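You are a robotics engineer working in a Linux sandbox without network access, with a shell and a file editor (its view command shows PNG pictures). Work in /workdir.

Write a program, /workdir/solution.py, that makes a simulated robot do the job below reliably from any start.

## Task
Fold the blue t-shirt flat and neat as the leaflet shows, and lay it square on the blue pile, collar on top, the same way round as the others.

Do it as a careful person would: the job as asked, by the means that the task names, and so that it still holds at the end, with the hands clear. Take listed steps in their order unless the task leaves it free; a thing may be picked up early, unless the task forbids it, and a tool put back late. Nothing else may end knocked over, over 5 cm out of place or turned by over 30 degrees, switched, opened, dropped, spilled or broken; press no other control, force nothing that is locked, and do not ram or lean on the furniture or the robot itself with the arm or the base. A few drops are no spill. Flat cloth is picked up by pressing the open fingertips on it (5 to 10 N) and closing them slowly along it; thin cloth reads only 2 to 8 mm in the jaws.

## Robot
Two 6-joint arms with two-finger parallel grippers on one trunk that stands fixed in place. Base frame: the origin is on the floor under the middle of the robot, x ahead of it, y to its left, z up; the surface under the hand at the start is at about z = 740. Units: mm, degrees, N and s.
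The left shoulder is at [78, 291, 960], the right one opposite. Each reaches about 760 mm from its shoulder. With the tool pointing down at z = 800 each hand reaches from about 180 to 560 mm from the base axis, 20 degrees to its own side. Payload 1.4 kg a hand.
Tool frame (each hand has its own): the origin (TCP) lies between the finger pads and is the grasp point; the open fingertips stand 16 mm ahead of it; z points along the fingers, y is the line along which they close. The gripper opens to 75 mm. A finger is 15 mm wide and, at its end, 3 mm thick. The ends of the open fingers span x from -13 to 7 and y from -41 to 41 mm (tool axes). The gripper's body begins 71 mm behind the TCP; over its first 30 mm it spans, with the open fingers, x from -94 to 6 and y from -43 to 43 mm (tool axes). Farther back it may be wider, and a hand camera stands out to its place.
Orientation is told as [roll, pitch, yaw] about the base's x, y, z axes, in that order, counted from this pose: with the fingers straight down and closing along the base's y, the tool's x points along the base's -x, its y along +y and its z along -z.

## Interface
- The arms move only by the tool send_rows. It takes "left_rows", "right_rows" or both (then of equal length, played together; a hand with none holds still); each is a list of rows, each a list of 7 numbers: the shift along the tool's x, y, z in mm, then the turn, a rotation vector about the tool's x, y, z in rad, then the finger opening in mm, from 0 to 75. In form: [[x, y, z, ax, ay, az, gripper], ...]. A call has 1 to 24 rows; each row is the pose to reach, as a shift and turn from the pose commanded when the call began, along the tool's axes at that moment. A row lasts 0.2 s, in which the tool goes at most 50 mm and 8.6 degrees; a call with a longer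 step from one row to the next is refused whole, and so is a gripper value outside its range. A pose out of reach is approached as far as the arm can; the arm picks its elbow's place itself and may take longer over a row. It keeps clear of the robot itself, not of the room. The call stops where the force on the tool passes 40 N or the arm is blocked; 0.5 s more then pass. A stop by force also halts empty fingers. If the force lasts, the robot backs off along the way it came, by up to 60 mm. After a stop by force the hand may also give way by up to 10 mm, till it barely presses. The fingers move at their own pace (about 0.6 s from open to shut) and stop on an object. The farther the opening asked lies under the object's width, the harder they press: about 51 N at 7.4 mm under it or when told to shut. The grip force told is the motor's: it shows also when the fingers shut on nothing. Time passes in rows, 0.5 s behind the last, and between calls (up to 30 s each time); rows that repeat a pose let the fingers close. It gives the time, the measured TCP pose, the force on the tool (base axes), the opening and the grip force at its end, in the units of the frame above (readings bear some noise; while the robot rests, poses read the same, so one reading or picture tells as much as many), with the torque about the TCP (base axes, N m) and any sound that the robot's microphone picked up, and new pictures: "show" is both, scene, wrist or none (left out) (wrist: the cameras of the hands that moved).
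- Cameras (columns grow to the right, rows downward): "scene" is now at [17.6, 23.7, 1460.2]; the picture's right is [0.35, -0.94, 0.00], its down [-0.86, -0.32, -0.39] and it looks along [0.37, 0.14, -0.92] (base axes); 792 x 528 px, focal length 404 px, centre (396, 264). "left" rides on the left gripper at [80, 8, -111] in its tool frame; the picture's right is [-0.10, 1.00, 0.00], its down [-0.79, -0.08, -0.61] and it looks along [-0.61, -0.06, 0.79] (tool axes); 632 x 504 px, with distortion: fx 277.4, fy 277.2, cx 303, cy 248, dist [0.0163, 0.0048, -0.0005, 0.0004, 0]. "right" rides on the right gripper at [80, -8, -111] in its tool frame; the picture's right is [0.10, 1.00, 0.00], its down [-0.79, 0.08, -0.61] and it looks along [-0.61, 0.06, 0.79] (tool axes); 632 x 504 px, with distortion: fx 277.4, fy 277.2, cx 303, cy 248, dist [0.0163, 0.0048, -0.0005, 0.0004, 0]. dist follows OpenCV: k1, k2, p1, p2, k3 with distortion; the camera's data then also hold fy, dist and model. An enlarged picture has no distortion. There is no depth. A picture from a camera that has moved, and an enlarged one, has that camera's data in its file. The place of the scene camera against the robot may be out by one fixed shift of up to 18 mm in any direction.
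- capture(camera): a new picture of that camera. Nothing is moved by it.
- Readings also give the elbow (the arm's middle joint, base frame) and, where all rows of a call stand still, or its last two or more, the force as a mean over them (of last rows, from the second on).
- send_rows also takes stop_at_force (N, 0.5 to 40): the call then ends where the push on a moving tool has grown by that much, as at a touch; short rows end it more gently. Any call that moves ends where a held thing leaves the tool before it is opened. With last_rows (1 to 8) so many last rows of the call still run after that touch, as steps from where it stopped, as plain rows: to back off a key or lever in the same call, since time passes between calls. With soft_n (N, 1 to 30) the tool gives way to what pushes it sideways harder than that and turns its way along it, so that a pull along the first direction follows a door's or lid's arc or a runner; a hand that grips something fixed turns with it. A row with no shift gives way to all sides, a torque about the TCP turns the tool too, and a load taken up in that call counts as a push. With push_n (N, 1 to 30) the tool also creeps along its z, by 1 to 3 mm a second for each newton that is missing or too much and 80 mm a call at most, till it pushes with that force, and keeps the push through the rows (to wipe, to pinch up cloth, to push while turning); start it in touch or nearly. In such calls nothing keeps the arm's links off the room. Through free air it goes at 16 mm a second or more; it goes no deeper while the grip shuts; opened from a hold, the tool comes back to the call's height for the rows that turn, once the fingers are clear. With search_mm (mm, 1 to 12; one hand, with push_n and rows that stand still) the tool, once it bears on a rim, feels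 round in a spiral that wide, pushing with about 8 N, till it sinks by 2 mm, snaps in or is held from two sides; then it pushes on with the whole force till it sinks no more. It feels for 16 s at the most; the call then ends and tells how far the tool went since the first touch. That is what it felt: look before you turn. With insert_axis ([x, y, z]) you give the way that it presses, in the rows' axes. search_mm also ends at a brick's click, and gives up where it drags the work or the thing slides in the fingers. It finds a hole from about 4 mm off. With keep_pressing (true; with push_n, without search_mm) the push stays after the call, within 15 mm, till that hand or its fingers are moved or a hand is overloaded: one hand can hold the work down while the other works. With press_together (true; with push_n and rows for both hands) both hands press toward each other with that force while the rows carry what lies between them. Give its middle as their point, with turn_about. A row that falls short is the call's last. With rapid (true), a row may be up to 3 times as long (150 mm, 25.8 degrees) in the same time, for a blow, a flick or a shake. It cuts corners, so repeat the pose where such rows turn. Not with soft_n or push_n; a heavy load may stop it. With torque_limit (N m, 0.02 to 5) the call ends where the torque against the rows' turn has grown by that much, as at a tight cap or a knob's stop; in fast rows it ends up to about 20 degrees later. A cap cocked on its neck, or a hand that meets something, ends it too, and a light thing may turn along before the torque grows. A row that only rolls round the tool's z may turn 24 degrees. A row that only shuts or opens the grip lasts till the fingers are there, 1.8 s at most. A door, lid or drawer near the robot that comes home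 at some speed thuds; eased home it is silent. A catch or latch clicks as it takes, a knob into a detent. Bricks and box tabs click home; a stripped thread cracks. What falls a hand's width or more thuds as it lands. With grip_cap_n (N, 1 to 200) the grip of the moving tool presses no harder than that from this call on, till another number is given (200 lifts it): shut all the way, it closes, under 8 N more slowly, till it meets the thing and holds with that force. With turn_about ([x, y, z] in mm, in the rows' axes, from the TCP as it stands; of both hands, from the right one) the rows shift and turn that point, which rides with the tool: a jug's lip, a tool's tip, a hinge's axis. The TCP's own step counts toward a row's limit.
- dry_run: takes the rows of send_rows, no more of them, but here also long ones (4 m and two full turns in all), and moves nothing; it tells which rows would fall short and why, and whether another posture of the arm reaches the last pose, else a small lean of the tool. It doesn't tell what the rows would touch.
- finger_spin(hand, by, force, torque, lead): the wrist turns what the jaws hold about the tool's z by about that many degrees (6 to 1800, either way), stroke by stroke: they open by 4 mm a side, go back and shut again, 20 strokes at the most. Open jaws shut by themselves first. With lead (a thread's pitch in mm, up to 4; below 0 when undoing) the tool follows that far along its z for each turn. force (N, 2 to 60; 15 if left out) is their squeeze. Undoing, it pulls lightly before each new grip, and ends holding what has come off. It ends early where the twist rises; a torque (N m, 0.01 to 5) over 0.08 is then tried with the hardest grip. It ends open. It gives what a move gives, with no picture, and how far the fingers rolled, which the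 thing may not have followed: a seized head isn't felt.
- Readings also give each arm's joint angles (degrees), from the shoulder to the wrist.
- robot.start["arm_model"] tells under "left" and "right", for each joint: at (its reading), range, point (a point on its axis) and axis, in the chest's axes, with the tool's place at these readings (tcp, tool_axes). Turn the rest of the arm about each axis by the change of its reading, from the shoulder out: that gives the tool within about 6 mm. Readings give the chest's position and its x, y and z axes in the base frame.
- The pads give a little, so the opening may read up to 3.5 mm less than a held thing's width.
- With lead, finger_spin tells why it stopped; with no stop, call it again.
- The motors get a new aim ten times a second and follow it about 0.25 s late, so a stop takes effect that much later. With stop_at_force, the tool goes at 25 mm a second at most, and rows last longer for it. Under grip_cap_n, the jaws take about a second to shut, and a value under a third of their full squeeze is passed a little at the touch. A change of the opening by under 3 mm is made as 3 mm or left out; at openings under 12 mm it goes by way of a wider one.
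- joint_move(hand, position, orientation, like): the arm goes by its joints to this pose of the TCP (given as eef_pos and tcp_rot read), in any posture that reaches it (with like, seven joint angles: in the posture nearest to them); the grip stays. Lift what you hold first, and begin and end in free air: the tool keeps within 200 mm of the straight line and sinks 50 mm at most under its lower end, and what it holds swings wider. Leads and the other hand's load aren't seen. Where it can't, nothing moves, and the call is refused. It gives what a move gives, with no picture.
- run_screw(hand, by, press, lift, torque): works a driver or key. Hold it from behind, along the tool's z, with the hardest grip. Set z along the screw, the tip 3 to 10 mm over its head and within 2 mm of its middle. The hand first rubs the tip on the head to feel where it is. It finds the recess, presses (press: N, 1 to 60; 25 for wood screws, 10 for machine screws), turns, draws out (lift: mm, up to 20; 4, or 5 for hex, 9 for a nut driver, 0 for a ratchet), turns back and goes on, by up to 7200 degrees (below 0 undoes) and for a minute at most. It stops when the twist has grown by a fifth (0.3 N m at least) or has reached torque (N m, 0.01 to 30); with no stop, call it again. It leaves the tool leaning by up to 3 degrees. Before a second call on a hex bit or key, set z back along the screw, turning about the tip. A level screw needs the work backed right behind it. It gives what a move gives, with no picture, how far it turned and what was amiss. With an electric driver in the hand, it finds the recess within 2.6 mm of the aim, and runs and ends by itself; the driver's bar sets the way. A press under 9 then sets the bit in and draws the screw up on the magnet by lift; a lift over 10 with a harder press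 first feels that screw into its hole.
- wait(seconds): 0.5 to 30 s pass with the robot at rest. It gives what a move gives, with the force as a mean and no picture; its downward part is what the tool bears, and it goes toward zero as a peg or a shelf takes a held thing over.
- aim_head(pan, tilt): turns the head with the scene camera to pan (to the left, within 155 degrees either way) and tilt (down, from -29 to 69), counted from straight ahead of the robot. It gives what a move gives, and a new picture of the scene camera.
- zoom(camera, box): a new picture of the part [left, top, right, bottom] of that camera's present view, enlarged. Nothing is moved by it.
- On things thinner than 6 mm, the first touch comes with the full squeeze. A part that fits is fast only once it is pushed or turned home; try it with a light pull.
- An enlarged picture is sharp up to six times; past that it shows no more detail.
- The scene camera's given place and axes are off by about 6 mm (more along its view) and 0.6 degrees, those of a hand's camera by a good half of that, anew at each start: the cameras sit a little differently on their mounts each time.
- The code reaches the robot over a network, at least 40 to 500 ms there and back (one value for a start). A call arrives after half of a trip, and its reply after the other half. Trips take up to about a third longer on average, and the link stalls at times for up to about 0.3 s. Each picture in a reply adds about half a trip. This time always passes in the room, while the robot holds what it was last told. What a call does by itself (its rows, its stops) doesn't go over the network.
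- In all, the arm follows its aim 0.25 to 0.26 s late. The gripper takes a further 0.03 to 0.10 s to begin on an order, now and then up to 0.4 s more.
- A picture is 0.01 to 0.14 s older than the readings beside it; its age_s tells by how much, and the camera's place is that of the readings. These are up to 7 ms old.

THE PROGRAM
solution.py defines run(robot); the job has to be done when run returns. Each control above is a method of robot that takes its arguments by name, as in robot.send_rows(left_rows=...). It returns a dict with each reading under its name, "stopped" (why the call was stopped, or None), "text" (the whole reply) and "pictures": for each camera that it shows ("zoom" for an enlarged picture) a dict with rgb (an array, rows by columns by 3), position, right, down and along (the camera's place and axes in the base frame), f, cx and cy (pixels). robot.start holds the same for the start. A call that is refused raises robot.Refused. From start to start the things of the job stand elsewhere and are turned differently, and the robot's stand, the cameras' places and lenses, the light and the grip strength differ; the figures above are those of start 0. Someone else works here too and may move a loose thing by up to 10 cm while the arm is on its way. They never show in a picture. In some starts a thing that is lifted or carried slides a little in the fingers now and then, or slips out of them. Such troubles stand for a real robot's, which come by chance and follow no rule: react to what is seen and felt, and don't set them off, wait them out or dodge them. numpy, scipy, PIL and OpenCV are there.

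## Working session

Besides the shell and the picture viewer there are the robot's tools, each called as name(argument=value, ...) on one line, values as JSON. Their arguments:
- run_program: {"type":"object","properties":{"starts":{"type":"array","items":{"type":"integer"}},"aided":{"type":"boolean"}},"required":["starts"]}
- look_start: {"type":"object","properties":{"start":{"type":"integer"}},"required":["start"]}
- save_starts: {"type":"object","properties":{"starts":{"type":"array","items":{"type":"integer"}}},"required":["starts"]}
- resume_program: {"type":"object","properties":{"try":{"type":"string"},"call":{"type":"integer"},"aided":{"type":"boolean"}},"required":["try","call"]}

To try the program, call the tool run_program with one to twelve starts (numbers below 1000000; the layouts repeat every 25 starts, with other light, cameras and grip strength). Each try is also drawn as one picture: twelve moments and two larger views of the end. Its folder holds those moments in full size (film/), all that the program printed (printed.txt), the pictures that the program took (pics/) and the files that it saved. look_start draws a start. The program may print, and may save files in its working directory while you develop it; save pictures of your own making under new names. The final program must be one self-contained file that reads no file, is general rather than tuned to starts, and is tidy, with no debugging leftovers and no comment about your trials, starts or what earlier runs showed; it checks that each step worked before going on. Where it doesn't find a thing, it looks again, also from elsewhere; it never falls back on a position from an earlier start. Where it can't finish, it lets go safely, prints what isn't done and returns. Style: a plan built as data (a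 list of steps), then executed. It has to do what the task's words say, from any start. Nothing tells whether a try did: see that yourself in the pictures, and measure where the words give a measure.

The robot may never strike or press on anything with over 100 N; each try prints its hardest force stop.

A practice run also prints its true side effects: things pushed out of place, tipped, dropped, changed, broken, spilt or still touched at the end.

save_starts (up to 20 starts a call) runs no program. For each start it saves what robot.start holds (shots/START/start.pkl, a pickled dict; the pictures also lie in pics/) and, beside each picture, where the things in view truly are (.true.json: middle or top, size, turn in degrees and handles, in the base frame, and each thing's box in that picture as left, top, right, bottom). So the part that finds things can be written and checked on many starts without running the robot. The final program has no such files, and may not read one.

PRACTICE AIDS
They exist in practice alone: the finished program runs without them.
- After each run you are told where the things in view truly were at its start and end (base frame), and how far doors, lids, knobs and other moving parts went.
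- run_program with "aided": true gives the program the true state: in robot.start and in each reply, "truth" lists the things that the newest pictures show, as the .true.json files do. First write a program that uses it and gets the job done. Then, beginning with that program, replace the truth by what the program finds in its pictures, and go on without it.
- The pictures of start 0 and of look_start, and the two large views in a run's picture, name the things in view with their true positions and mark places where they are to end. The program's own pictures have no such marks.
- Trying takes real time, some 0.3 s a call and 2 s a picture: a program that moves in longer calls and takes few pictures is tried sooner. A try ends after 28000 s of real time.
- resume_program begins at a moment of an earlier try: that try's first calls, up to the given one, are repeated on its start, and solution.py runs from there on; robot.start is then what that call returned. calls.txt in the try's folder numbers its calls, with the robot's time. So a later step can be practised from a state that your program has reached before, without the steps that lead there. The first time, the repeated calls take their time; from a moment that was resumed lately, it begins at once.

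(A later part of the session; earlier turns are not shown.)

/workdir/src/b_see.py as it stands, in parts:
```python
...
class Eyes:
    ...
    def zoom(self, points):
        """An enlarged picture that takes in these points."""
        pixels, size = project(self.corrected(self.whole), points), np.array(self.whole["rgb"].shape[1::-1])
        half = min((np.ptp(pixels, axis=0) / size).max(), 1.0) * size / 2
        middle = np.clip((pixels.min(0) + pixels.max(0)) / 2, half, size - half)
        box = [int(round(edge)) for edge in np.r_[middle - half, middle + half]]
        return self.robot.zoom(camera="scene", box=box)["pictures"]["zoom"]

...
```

```bash
cd /workdir/src; cat a_core.py
```

```text
"""Fold the blue t-shirt as the leaflet shows and lay it square on the blue pile.

The shirt lies face down. Its sides and sleeves are folded in, then its hem to its collar, and the
packet is turned over onto the pile. That takes both hands, and the pile stands beyond the reach of
the right one, so the pile is slid nearer for it and then back. PLAN, at the end, lists the steps.

Lengths are in mm, angles in degrees and forces in N, all in the robot's base frame.
"""
from collections import namedtuple
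from contextlib import suppress
from itertools import cycle, repeat

import numpy as np
import cv2
from scipy.spatial.transform import Rotation

HANDS = ("left", "right")
SIDE = {"left": 1, "right": -1}
OTHER = {"left": "right", "right": "left"}
UP = np.array([0.0, 0.0, 1.0])
DOWN = np.diag([-1.0, 1.0, -1.0])   # tool axes with the fingers straight down
TABLE = 740.0
ROWS = 24                           # in one call
TIP = 16.0                          # fingertips ahead of the TCP


class Failed(Exception):
    """A step could not be done."""


class Missed(Failed):
    """An action went wrong in a way that another look and try may mend."""


def vec(*a):
    return np.array(a, float)


def dot(a, b):
    return (a * b).sum(-1)


def heading(deg):
    return vec(np.cos(np.radians(deg)), np.sin(np.radians(deg)), 0)


def wrap(deg, period=360.0):
    return (deg + period / 2) % period - period / 2


def ori(yaw=0.0, tilt=0.0, spin=0.0):
    """Tool axes: fingers down, spun about themselves, tilted to point ahead, then turned by yaw."""
    a = np.stack(np.broadcast_arrays(yaw, -np.asarray(tilt), spin), -1)
    m = Rotation.from_euler("ZYZ", a.reshape(-1, 3), degrees=True).as_matrix()
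    return m.reshape(a.shape[:-1] + (3, 3)) @ DOWN


def turn(axis, deg):
    return Rotation.from_rotvec(np.radians(deg) * np.asarray(axis, float)).as_matrix()


def angle_between(a, b):
    return np.degrees(np.arccos(np.clip(((a * b).sum((-1, -2)) - 1) / 2, -1, 1)))


def blend(a, b, shares):
    """Orientations on the way from a to b (b may be a stack); the shares come last."""
    w = Rotation.from_matrix((a.T @ b).reshape(-1, 3, 3)).as_rotvec()
    w = w[:, None] * np.asarray(shares, float)[:, None]
    return (a @ Rotation.from_rotvec(w.reshape(-1, 3)).as_matrix()).reshape(b.shape[:-2] + (-1, 3, 3))


def pose_between(poses, place):
    """The (tip, axes, gap) at a place along a list of them."""
    i = min(int(place), len(poses) - 2)
    (p0, r0, g0), (p1, r1, g1), share = poses[i], poses[i + 1], place - i
    return p0 + (p1 - p0) * share, blend(r0, r1, [share])[0], g0 + (g1 - g0) * share


# ---------------------------------------------------------------- the arms' shape

SHOULDER_OUT, UPPER, FORE, FORE_UP, WRIST = 20.0, 264.0, 245.0, 60.0, 74.0
WRIST_IN_TOOL = vec(-44.3, 0, -166.3 - TIP)
CAMERA_IN_TOOL = vec(80, 0, -111 - TIP)
PLATE = (vec(-200, -440, 700), vec(166, 440, 840))      # the stand that carries both arms
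HAND_BALLS = np.array([[97, 0, -128, 24], [50, 0, -132, 12], [-15, -22, -102, 24], [-15, 22, -102, 24],
                       [-72, -22, -102, 24], [-72, 22, -102, 24], [-20, -32, -76, 18], [-20, 32, -76, 18],
                       [-44, 0, -141, 36], [-44, 0, -182, 38], [-44, 0, -87, 41], [-10, 0, -40, 14]], float)
RADII = np.r_[50, 50, 42, 42, 42, 48, 68, 55, 50, 45, 40, 40, 40, 36, 36, HAND_BALLS[:, 3]]
KEEP_OFF = np.r_[[12] * 19, [22] * 4, [12] * 4]          # from the stand
OUTER = slice(8, None)                                  # forearm, wrist and hand; the last two cover the fingers


def arm_base(hand):
    return vec(60, 300 * SIDE[hand], 960)


def posture(hand, tip, axes):
    """Elbow-up solution: joint angles, margin to the joints' ends and balls that cover the arm."""
    tip, x = np.broadcast_arrays(tip, axes[..., 0])
    axes = np.broadcast_to(axes, tip.shape + (3,))
    y, z = axes[..., 1], axes[..., 2]
    base = arm_base(hand)
    wrist = tip + axes @ WRIST_IN_TOOL
    q1 = np.arctan2(wrist[..., 1] - base[1], wrist[..., 0] - base[0])
    out = np.stack([np.cos(q1), np.sin(q1), 0 * q1], -1)
    side = np.cross(UP, out)
    link = z - dot(z, side)[..., None] * side
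    link /= np.linalg.norm(link, axis=-1, keepdims=True) + 1e-9
    back = np.cross(link, side)
    shoulder, pitch = base + SHOULDER_OUT * out, wrist - WRIST * link
    far, high = dot(pitch - shoulder, out), (pitch - shoulder)[..., 2]
    span, fore = np.hypot(far, high), np.hypot(FORE, FORE_UP)
    a = np.arctan2(high, far) + np.arccos(np.clip((UPPER**2 + span**2 - fore**2) / (2 * UPPER * span), -1, 1))
    elbow = shoulder + UPPER * (np.cos(a)[..., None] * out + np.sin(a)[..., None] * UP)
    b = np.arctan2((pitch - elbow)[..., 2], dot(pitch - elbow, out)) - np.arctan2(FORE_UP, FORE)
    q = np.degrees(np.stack([q1, np.pi / 2 - a, a - b, b - np.arctan2(link[..., 2], dot(link, out)),
                             np.arcsin(np.clip(dot(z, side), -1, 1)),
                             np.arctan2(dot(y, back), -dot(x, back))], -1))
    margin = np.minimum((vec(140, 88, 175, 88, 88, 118) - abs(q)).min(-1), (UPPER + fore - span) / 1.5)
    crook = elbow + FORE_UP * (np.cos(b)[..., None] * UP - np.sin(b)[..., None] * out)
    balls = [base - 70 * UP + 0 * out]
    balls += [shoulder + (elbow - shoulder) * t for t in np.linspace(0, 1, 6)]
    balls += [crook + (pitch - crook) * t for t in np.linspace(0, 1, 6)]
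    balls += [wrist + 40 * back, wrist + 70 * back]
    on_hand = tip[..., None, :] + np.einsum("...ij,kj->...ki", axes, HAND_BALLS[:, :3])
    return q, margin, np.concatenate([np.stack(balls, -2), on_hand], -2)


def pose_at(hand, q):
    """Fingertip and tool axes at these joint angles."""
    out, side = heading(q[0]), heading(q[0] + 90)
    upper, fore, link = (turn(side, d) @ out for d in (q[1] - 90, q[1] + q[2] - 90, q[1] + q[2] + q[3] - 90))
    back = np.cross(link, side)
    z = turn(back, q[4]) @ link
    x = turn(z, q[5]) @ -back
    axes = np.stack([x, np.cross(z, x), z], -1)
    wrist = (arm_base(hand) + SHOULDER_OUT * out + UPPER * upper + FORE * fore
             + FORE_UP * np.cross(fore, side) + WRIST * link)
    return wrist - axes @ WRIST_IN_TOOL, axes


def box_gap(points, low, high):
    return np.linalg.norm(np.maximum(np.maximum(low - points, points - high), 0), axis=-1)


def arm_gap(a, b):
    gaps = np.linalg.norm(a[..., :, None, :] - b[..., None, :, :], axis=-1) - RADII[:, None] - RADII
    return gaps.min((-1, -2))


def grid(*ranges):
    return [g.ravel() for g in np.meshgrid(*ranges, indexing="ij")]


class Arms:
    """Moves both hands along fingertip paths that are checked against the robot and the room."""

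    def __init__(self, robot):
        self.robot, self.last = robot, robot.start
        self.aim = {h: self.measured(h) for h in HANDS}
        self.gap = {h: min(75.0, self.last[h + "_finger_gap"]) for h in HANDS}
        self.obstacles, self.ground = {}, dict.fromkeys(HANDS, TABLE)

    def measured(self, hand):
        axes = Rotation.from_euler("xyz", self.last[hand + "_tcp_rot"], degrees=True).as_matrix() @ DOWN
        return np.array(self.last[hand + "_eef_pos"]) + TIP * axes[:, 2], axes

    def sag(self, hand):
        """How far the hand has come to rest above its aim."""
        return self.measured(hand)[0][2] - self.aim[hand][0][2]

    def balls(self, hand):
        return posture(hand, *self.aim[hand])[2]

    def slack(self, hand, tip, axes):
        """Least room to spare (0 is just enough) to joint ends, stand, table and other things."""
        _, margin, balls = posture(hand, tip, axes)
        outer, radii = balls[..., OUTER, :], RADII[OUTER]
        room = [3 * (margin - 3), (box_gap(outer, *PLATE) - radii - KEEP_OFF[OUTER]).min(-1),
                (outer[..., 2] - radii)[..., :-2].min(-1) - TABLE - 12]
        for centre, frame, half in self.obstacles.values():
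            room.append((box_gap((outer - centre) @ frame, -half, half) - radii)[..., :-2].min(-1) - 10)
        return np.min(room, 0), balls

    def choose(self, hand, tips, options, cost, other=None):
        """Index and spare room of the best run of orientations (one per tip): cheap and roomy."""
        order = np.argsort(cost)
        best = (np.inf, None, None)
        for i in range(0, len(order), 100):
            part = order[i:i + 100]
            if cost[part[0]] >= best[0]:
                break
            room, balls = self.slack(hand, tips[part] if tips.ndim == 3 else tips, options[part])
            room = room.min(-1)
            if other is not None:
                keep = room > -25
                room[keep] = np.minimum(room[keep], (arm_gap(balls[keep], other).min(-1) - 20) / 2)
            total = cost[part] + 0.6 * np.maximum(18 - room, 0) + 20 * np.maximum(-room, 0)
            best = min(best, (total.min(), part[total.argmin()], room[total.argmin()]), key=lambda b: b[0])
        return best[1:]

    def move(self, paths, step=30.0, hold=0, smooth=False, **options):
        """Play {hand: [(tip, axes, gap), ...]} together; None keeps a value. True if played in full."""
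        knots = {h: [(*self.aim[h], self.gap[h])] for h in paths}
        for h, path in paths.items():
            for goal in path:
                knots[h].append(tuple(old if new is None else new for new, old in zip(goal, knots[h][-1])))
        spans = np.max([[max(np.linalg.norm(a[0] - b[0]) / step, angle_between(a[1], b[1]) / 7.5, 0.01)
                         for a, b in zip(k, k[1:])] for k in knots.values()], 0)
        marks = np.r_[0, np.cumsum(spans if smooth else np.ceil(spans - 1e-3))]
        places = np.interp(np.linspace(0, marks[-1], int(np.ceil(marks[-1])) + 1)[1:], marks, np.arange(len(marks)))
        poses = {h: [pose_between(knots[h], place) for place in np.r_[places, places[-1:].repeat(hold)]] for h in paths}
        rows = {h + "_rows": [self.row(h, *p) for p in poses[h][:ROWS]] for h in paths}
        self.last = self.robot.send_rows(**rows, **options)
        cut_short, lack = self.last["stopped"] or "out of reach" in self.last["text"], 0
        for h in paths:
            tip, axes, self.gap[h] = poses[h][:ROWS][-1]
            off = np.linalg.norm(self.measured(h)[0] - tip) if cut_short else 0
            self.aim[h], lack = self.measured(h) if off > 4 else (tip, axes), max(lack, off)
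        trace(self, paths)  # DEV
        if self.last["stopped"] or lack > 30:
            return False
        return len(places) + hold <= ROWS or self.move({h: poses[h][ROWS:] for h in paths}, step, **options)

    def row(self, hand, tip, axes, gap):
        tip0, axes0 = self.aim[hand]
        shift = axes0.T @ ((tip - TIP * axes[:, 2]) - (tip0 - TIP * axes0[:, 2]))
        spin = Rotation.from_matrix(axes0.T @ axes).as_rotvec()
        return [*map(float, shift), *map(float, spin), float(np.clip(gap, 0, 75))]

    def shift(self, by, gap=None, **options):
        return self.move({h: [(self.aim[h][0] + d, None, gap)] for h, d in by.items()}, **options)

    def course(self, tips, wanted, shares=None):
        """Poses along {hand: tips}, in which each tool turns as near to its wanted axes as there is room."""
        turns = np.stack(grid(*[np.arange(-75, 76, 15.0)] * 3), -1)
        turns = turns[np.linalg.norm(turns, axis=1) <= 100]
        hands, poses = list(tips), {}
        balls = {h: None if h in tips else self.balls(h) for h in HANDS}
        for h in hands + hands[:-1]:
            ends = Rotation.from_rotvec(np.radians(turns)).as_matrix() @ wanted[h]
            options = blend(self.aim[h][1], ends, np.linspace(0, 1, len(tips[h]) + 1)[1:] if shares is None else shares)
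            i, _ = self.choose(h, tips[h], options, np.linalg.norm(turns * (1, 1, 2), axis=1), balls[OTHER[h]])
            log("course", h, turns[i], "room", round(_))  # DEV
            balls[h] = posture(h, tips[h], options[i])[2]
            poses[h] = [(tip, axes, None) for tip, axes in zip(tips[h], options[i])]
        return poses

    def lift(self, hands, height=55.0):
        tips = {h: self.aim[h][0] + np.outer([0.5, 1], height * UP) for h in hands}
        return self.move(self.course(tips, {h: self.aim[h][1] for h in hands}), step=20)

    def press(self, hands, force=4.5):
        """Lower the fingertips till each hand bears on what lies below, and note the height felt there."""
        free = {h: min(self.last[h + "_force"][2], 1.0) for h in hands}
        stride = {h: np.clip(np.hypot(*(self.aim[h][0] - arm_base(h))[:2]) / 150, 2, 3.5) for h in hands}
        for _ in range(24):
            load = {h: self.last[h + "_force"][2] - free[h] for h in hands}
            steps = {h: -stride[h] * (1 if load[h] < force - 2.5 else 0.5) * UP for h in hands if load[h] < force}
            if not steps:
                for h in hands:
                    self.ground[h] = self.measured(h)[0][2] - self.droop(h, self.gap[h])
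                if hard := [h for h in hands if self.last[h + "_force"][2] > force + 4.5]:
                    self.shift(dict.fromkeys(hard, 0.8 * UP))
                return
            self.shift(steps)
            free.update({h: -np.inf for h in hands if h not in steps})
        raise Missed("the fingertips did not meet the table")

    def droop(self, hand, gap):
        """How far the lowest corner of the fingertips stands under the point between them."""
        x, y, _ = self.aim[hand][1][2]
        return max(13 * x, -7 * x) + abs(y) * gap / 2

    def holds(self, hand, least=0.3):
        return self.gap[hand] == 0 and self.last[hand + "_finger_gap"] > least

    def routes(self, hand, goal, count=12):
        """Ways to the goal by the joints, straight or by a raised pose, the shortest first."""
        q0, q1 = posture(hand, *self.aim[hand])[0], posture(hand, *goal)[0]
        stations = [[]]
        for reach, height, tilt in ((330, 900, 10), (420, 900, 20), (280, 960, 5), (480, 950, 35)):
            def raised(q, spin):
                tip = (arm_base(hand) + reach * heading(q[0])) * vec(1, 1, 0) + height * UP
                return np.r_[posture(hand, tip, ori(q[0], tilt))[0][:5], spin]
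            stations += [[raised((q0 + q1) / 2, (q0[5] + q1[5]) / 2)], [raised(q1, q1[5])], [raised(q0, q0[5])],
                         [raised(q0, q0[5]), raised(q1, q1[5])]]
        found = []
        for via in stations:
            knots = np.array([q0, *via, q1])
            legs = np.linalg.norm(np.diff(knots, axis=0) * vec(2, 1, 1, 0.6, 0.6, 0.4), axis=1)
            length = np.r_[0, np.cumsum(legs + 1e-6)]
            at = np.linspace(0, length[-1], count + 1)[1:]
            poses = [pose_at(hand, q) for q in np.stack([np.interp(at, length, k) for k in knots.T], -1)]
            tips, axes = np.array([p[0] for p in poses]), np.array([p[1] for p in poses])
            room, balls = self.slack(hand, tips, axes)
            floor = min(self.aim[hand][0][2], goal[0][2], TABLE + 110) - 4
            ends = min(self.slack(hand, *self.aim[hand])[0], room[-1], 0)
            found.append((min(room.min() - ends + 3, tips[:, 2].min() - floor, 0), length[-1], poses, balls))
        return sorted(found, key=lambda r: (-r[0], r[1]))

    def travel(self, goals, gap=None, tries=3):
        """Take the hands through free air to {hand: (tip, axes)}, together where that is clear."""
        goals = {h: g for h, g in goals.items()
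                 if np.linalg.norm(g[0] - self.aim[h][0]) > 1 or angle_between(g[1], self.aim[h][1]) > 1}
        if not goals:
            return
        ways = {h: self.routes(h, g)[:4] if (g := goals.get(h)) else [(0, 0, None, self.balls(h)[None])]
                for h in HANDS}
        plans = []
        for a in ways["left"]:
            for b in ways["right"]:
                for extra, order, pairs in (
                        (0, [HANDS], [(a[3], b[3])]),
                        (100, [HANDS[:1], HANDS[1:]], [(a[3], self.balls("right")), (a[3][-1], b[3])]),
                        (100, [HANDS[1:], HANDS[:1]], [(self.balls("left"), b[3]), (a[3], b[3][-1])])):
                    apart = min(arm_gap(*p).min() for p in pairs)
                    plans.append((-min(a[0], b[0], apart - 15), a[1] + b[1] + extra + 8 * max(45 - apart, 0),
                                  order, {"left": a[2], "right": b[2]}))
        lack, _, order, poses = min(plans, key=lambda p: p[:2])
        if lack > 0 or len(order) > 1: log("travel lack", lack, order)  # DEV
        if lack > 12:
            raise Failed("no clear way for the arms")
        for group in order:
            paths = {h: [(*p, (gap or {}).get(h)) for p in poses[h]] for h in group if h in goals}
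            if paths and not self.move(paths, step=48, smooth=True):
                if tries == 1:
                    raise Missed("an arm was stopped on its way")
                self.lift(list(paths), 30)
                return self.travel(goals, gap, tries - 1)
        astray = [h for h in goals if np.linalg.norm(self.measured(h)[0] - goals[h][0]) > 7]
        if astray and tries > 1:
            self.aim.update({h: self.measured(h) for h in astray})
            self.travel(goals, gap, 1)
```

```bash
cd /workdir; ls runs | head -5; ls dev; find . -iname "*leaf*" | head; ls runs/001*/pics | head -20
```

```text
002_start1
004_start5
005_start5
007_start30
007_start5
c_job_tow.py
consts.py
core.py
devhead.py
e1.py
e10.py
e11.py
e12.py
e13.py
e14.py
e15.py
e2.py
e3.py
e4.py
e5.py
e6.py
e7.py
e8.py
e9.py
exp.py
fake.py
geo.py
handview.py
keys.py
kin.py
lib.py
lib0.py
log.txt
mk.sh
mont.py
rect.py
see.py
see2.py
t1.py
t2.py
t_core.py
t_pile.py
tops.py
w.sh
x_side_over.pyls: cannot access 'runs/001*/pics': No such file or directory
```

View /workdir/start0/pics/000_scene.png

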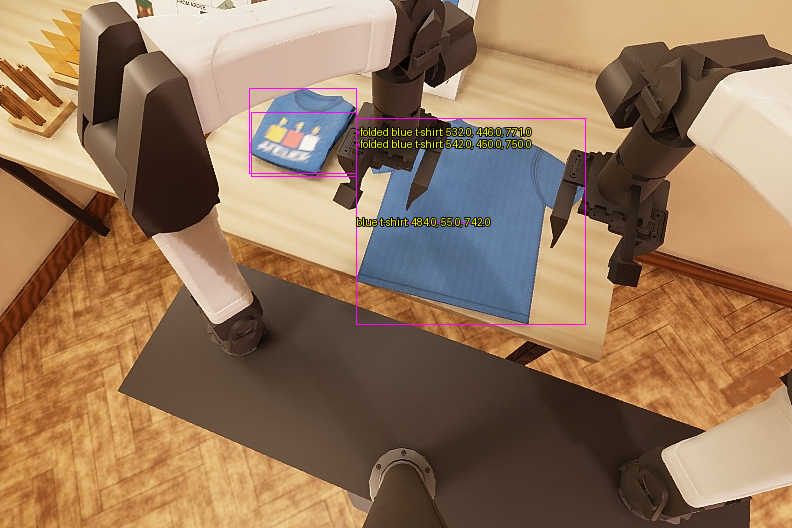

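```bash
cd /workdir; ls runs/002_start1/pics | head -30; ls runs/059_start265/pics | head -8; python3 - <<'E'
import cv2,glob
fs=sorted(glob.glob('/workdir/runs/002_start1/pics/*zoom.png'))[:6]
ims=[cv2.imread(f) for f in fs]
print([i.shape for i in ims])
import numpy as np
if ims:
    ims=[cv2.resize(i,(792,528)) for i in ims]
    while len(ims)%2: ims.append(ims[0]*0)
    cv2.imwrite('/workdir/pics/m.png',np.vstack([np.hstack(ims[i:i+2]) for i in range(0,len(ims),2)]))
E
```

```text
000_left.json
000_left.png
000_right.json
000_right.png
000_scene.json
000_scene.png
000_left.json
000_left.png
000_right.json
000_right.png
000_scene.json
000_scene.png
002_scene.json
002_scene.png
[]
```

View /workdir/pics/m.png

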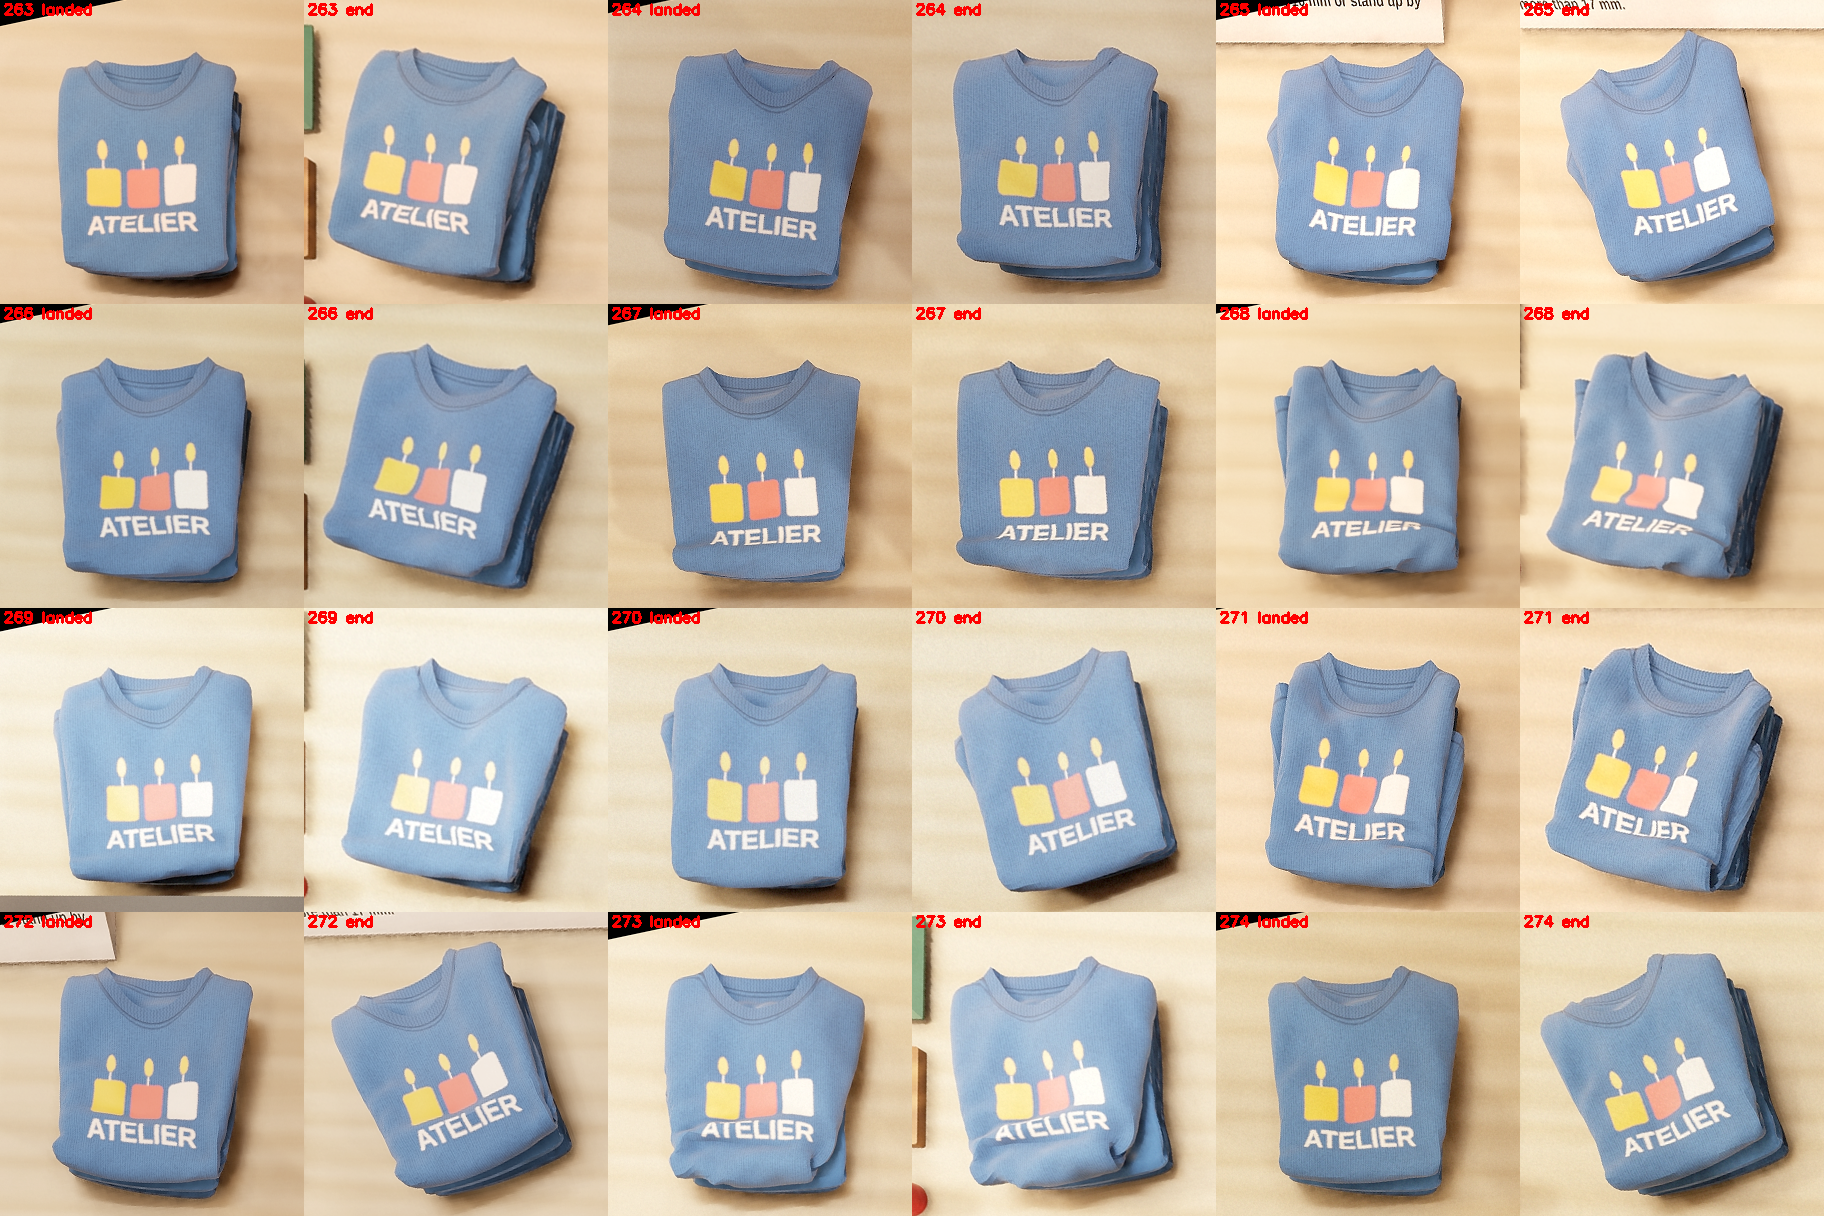

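```bash
cd /workdir; ls runs/004_start5/pics runs/005_start5/pics| head -60; python3 - <<'E'
import cv2,glob
import numpy as np
fs=sorted(glob.glob('/workdir/runs/004_start5/pics/*zoom.png'))[:4]+sorted(glob.glob('/workdir/runs/005_start5/pics/*zoom.png'))[:2]
print(fs)
ims=[cv2.imread(f) for f in fs]
if ims:
    ims=[cv2.resize(i,(792,528)) for i in ims]
    while len(ims)%2: ims.append(ims[0]*0)
    cv2.imwrite('/workdir/pics/m2.png',np.vstack([np.hstack(ims[i:i+2]) for i in range(0,len(ims),2)]))
E
```

```text
runs/004_start5/pics:
000_left.json
000_left.png
000_right.json
000_right.png
000_scene.json
000_scene.png
001_left.json
001_left.png
001_right.json
001_right.png
001_scene.json
001_scene.png
002_scene.json
002_scene.png
003_zoom.json
003_zoom.png
004_scene.json
004_scene.png
005_zoom.json
005_zoom.png

runs/005_start5/pics:
000_left.json
000_left.png
000_right.json
000_right.png
000_scene.json
000_scene.png
002_scene.json
002_scene.png
003_right.json
003_right.png
013_right.json
013_right.png
014_right.json
014_right.png
014_scene.json
014_scene.png
015_right.json
015_right.png
015_scene.json
015_scene.png
016_right.json
016_right.png
016_scene.json
016_scene.png
017_right.json
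017_right.png
017_scene.json
017_scene.png
018_right.json
018_right.png
018_scene.json
018_scene.png
019_zoom.json
019_zoom.png
['/workdir/runs/004_start5/pics/003_zoom.png', '/workdir/runs/004_start5/pics/005_zoom.png', '/workdir/runs/005_start5/pics/019_zoom.png']
```

View /workdir/pics/m2.png

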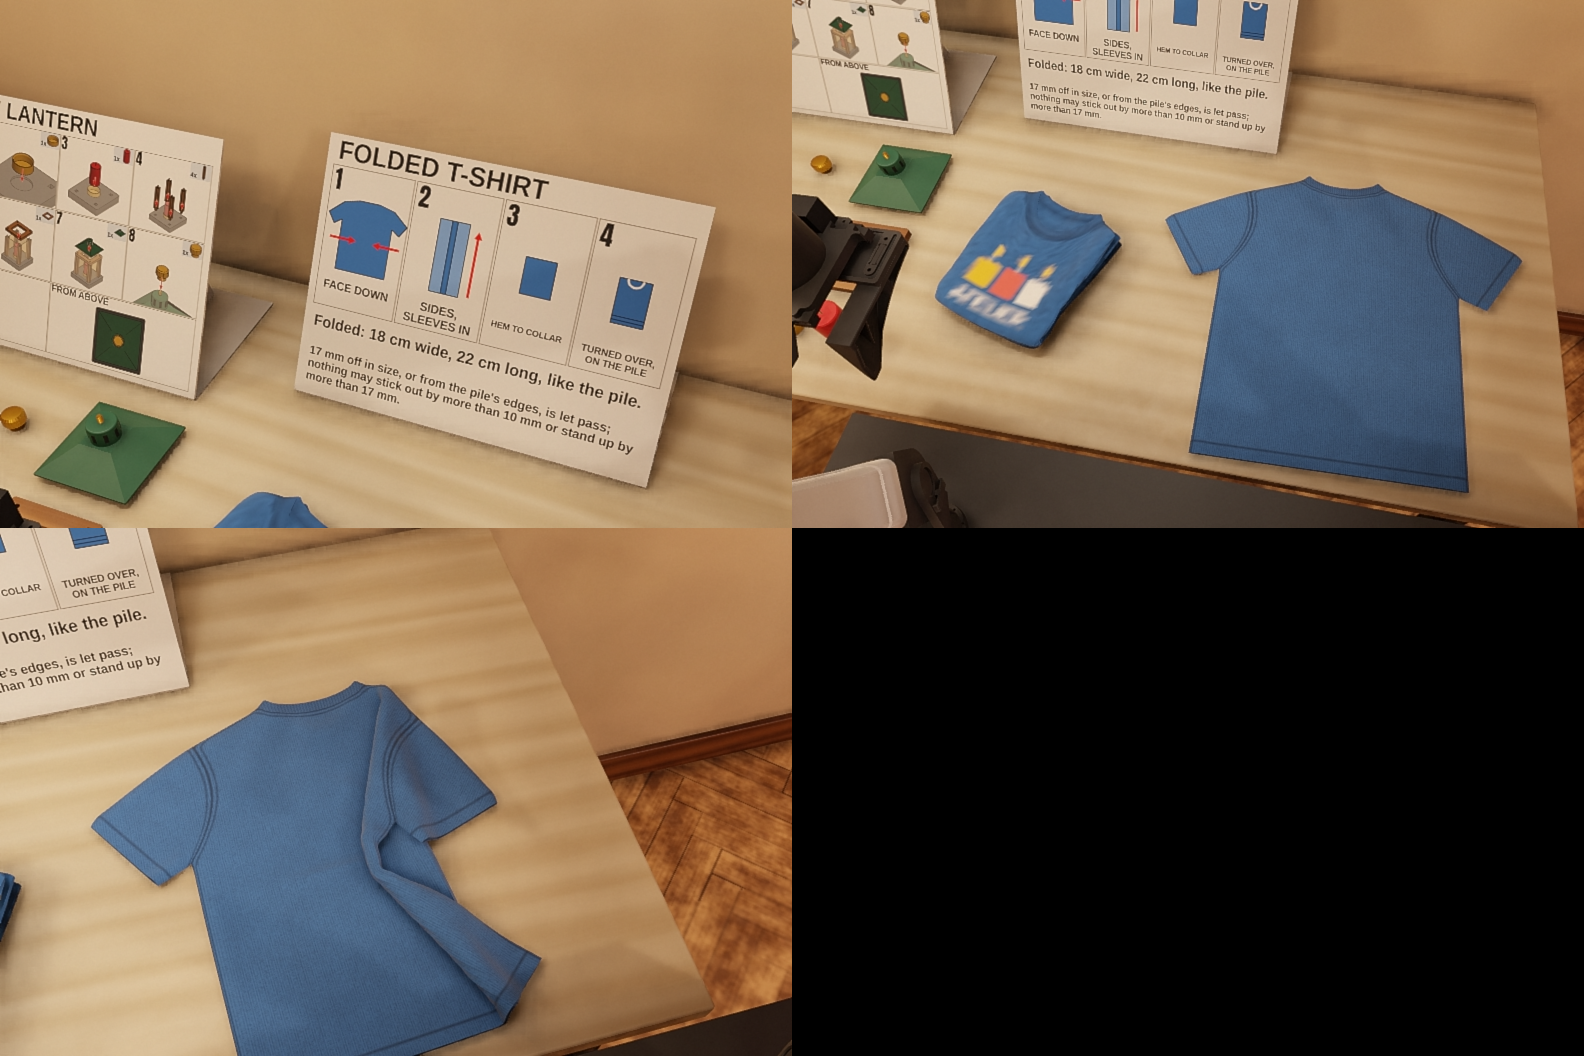

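```bash
cd /workdir/src; cat seq.py; python3 seq.py 059 268,271,273,269,270 14 0.75
```

```text
"""seq.py RUN starts first scale: the zooms of unaided tries from the n-th last on"""
from sheet import *
exec(open('uv.py').read().split("s=float")[0].split("import json")[1])
rows=[]; H=150; s=float(sys.argv[4]); N=int(sys.argv[3])
for d in dirs(sys.argv[1],sys.argv[2]):
    ims=[]
    for f in sorted(glob.glob(d+'/pics/*zoom.png'))[-N:]:
        c=load(f); x,y=mid(c,centre(c,770)); im=top(c,790,x-H,x+H,y-H,y+H,s,False); im=(255*(im/255.)**.8).astype(np.uint8)
        cv2.putText(im,d.split('start')[1]+' '+f.split('/')[-1][:3]+f' {x},{y}',(3,14),0,.45,(255,0,0),1); ims.append(im[:int(2*H*s),:int(2*H*s)])
    rows+=[np.hstack(ims[:N//2]),np.hstack(ims[N//2:])]
cv2.imwrite('/workdir/pics/m.png',np.vstack(rows)[:,:,::-1])
```

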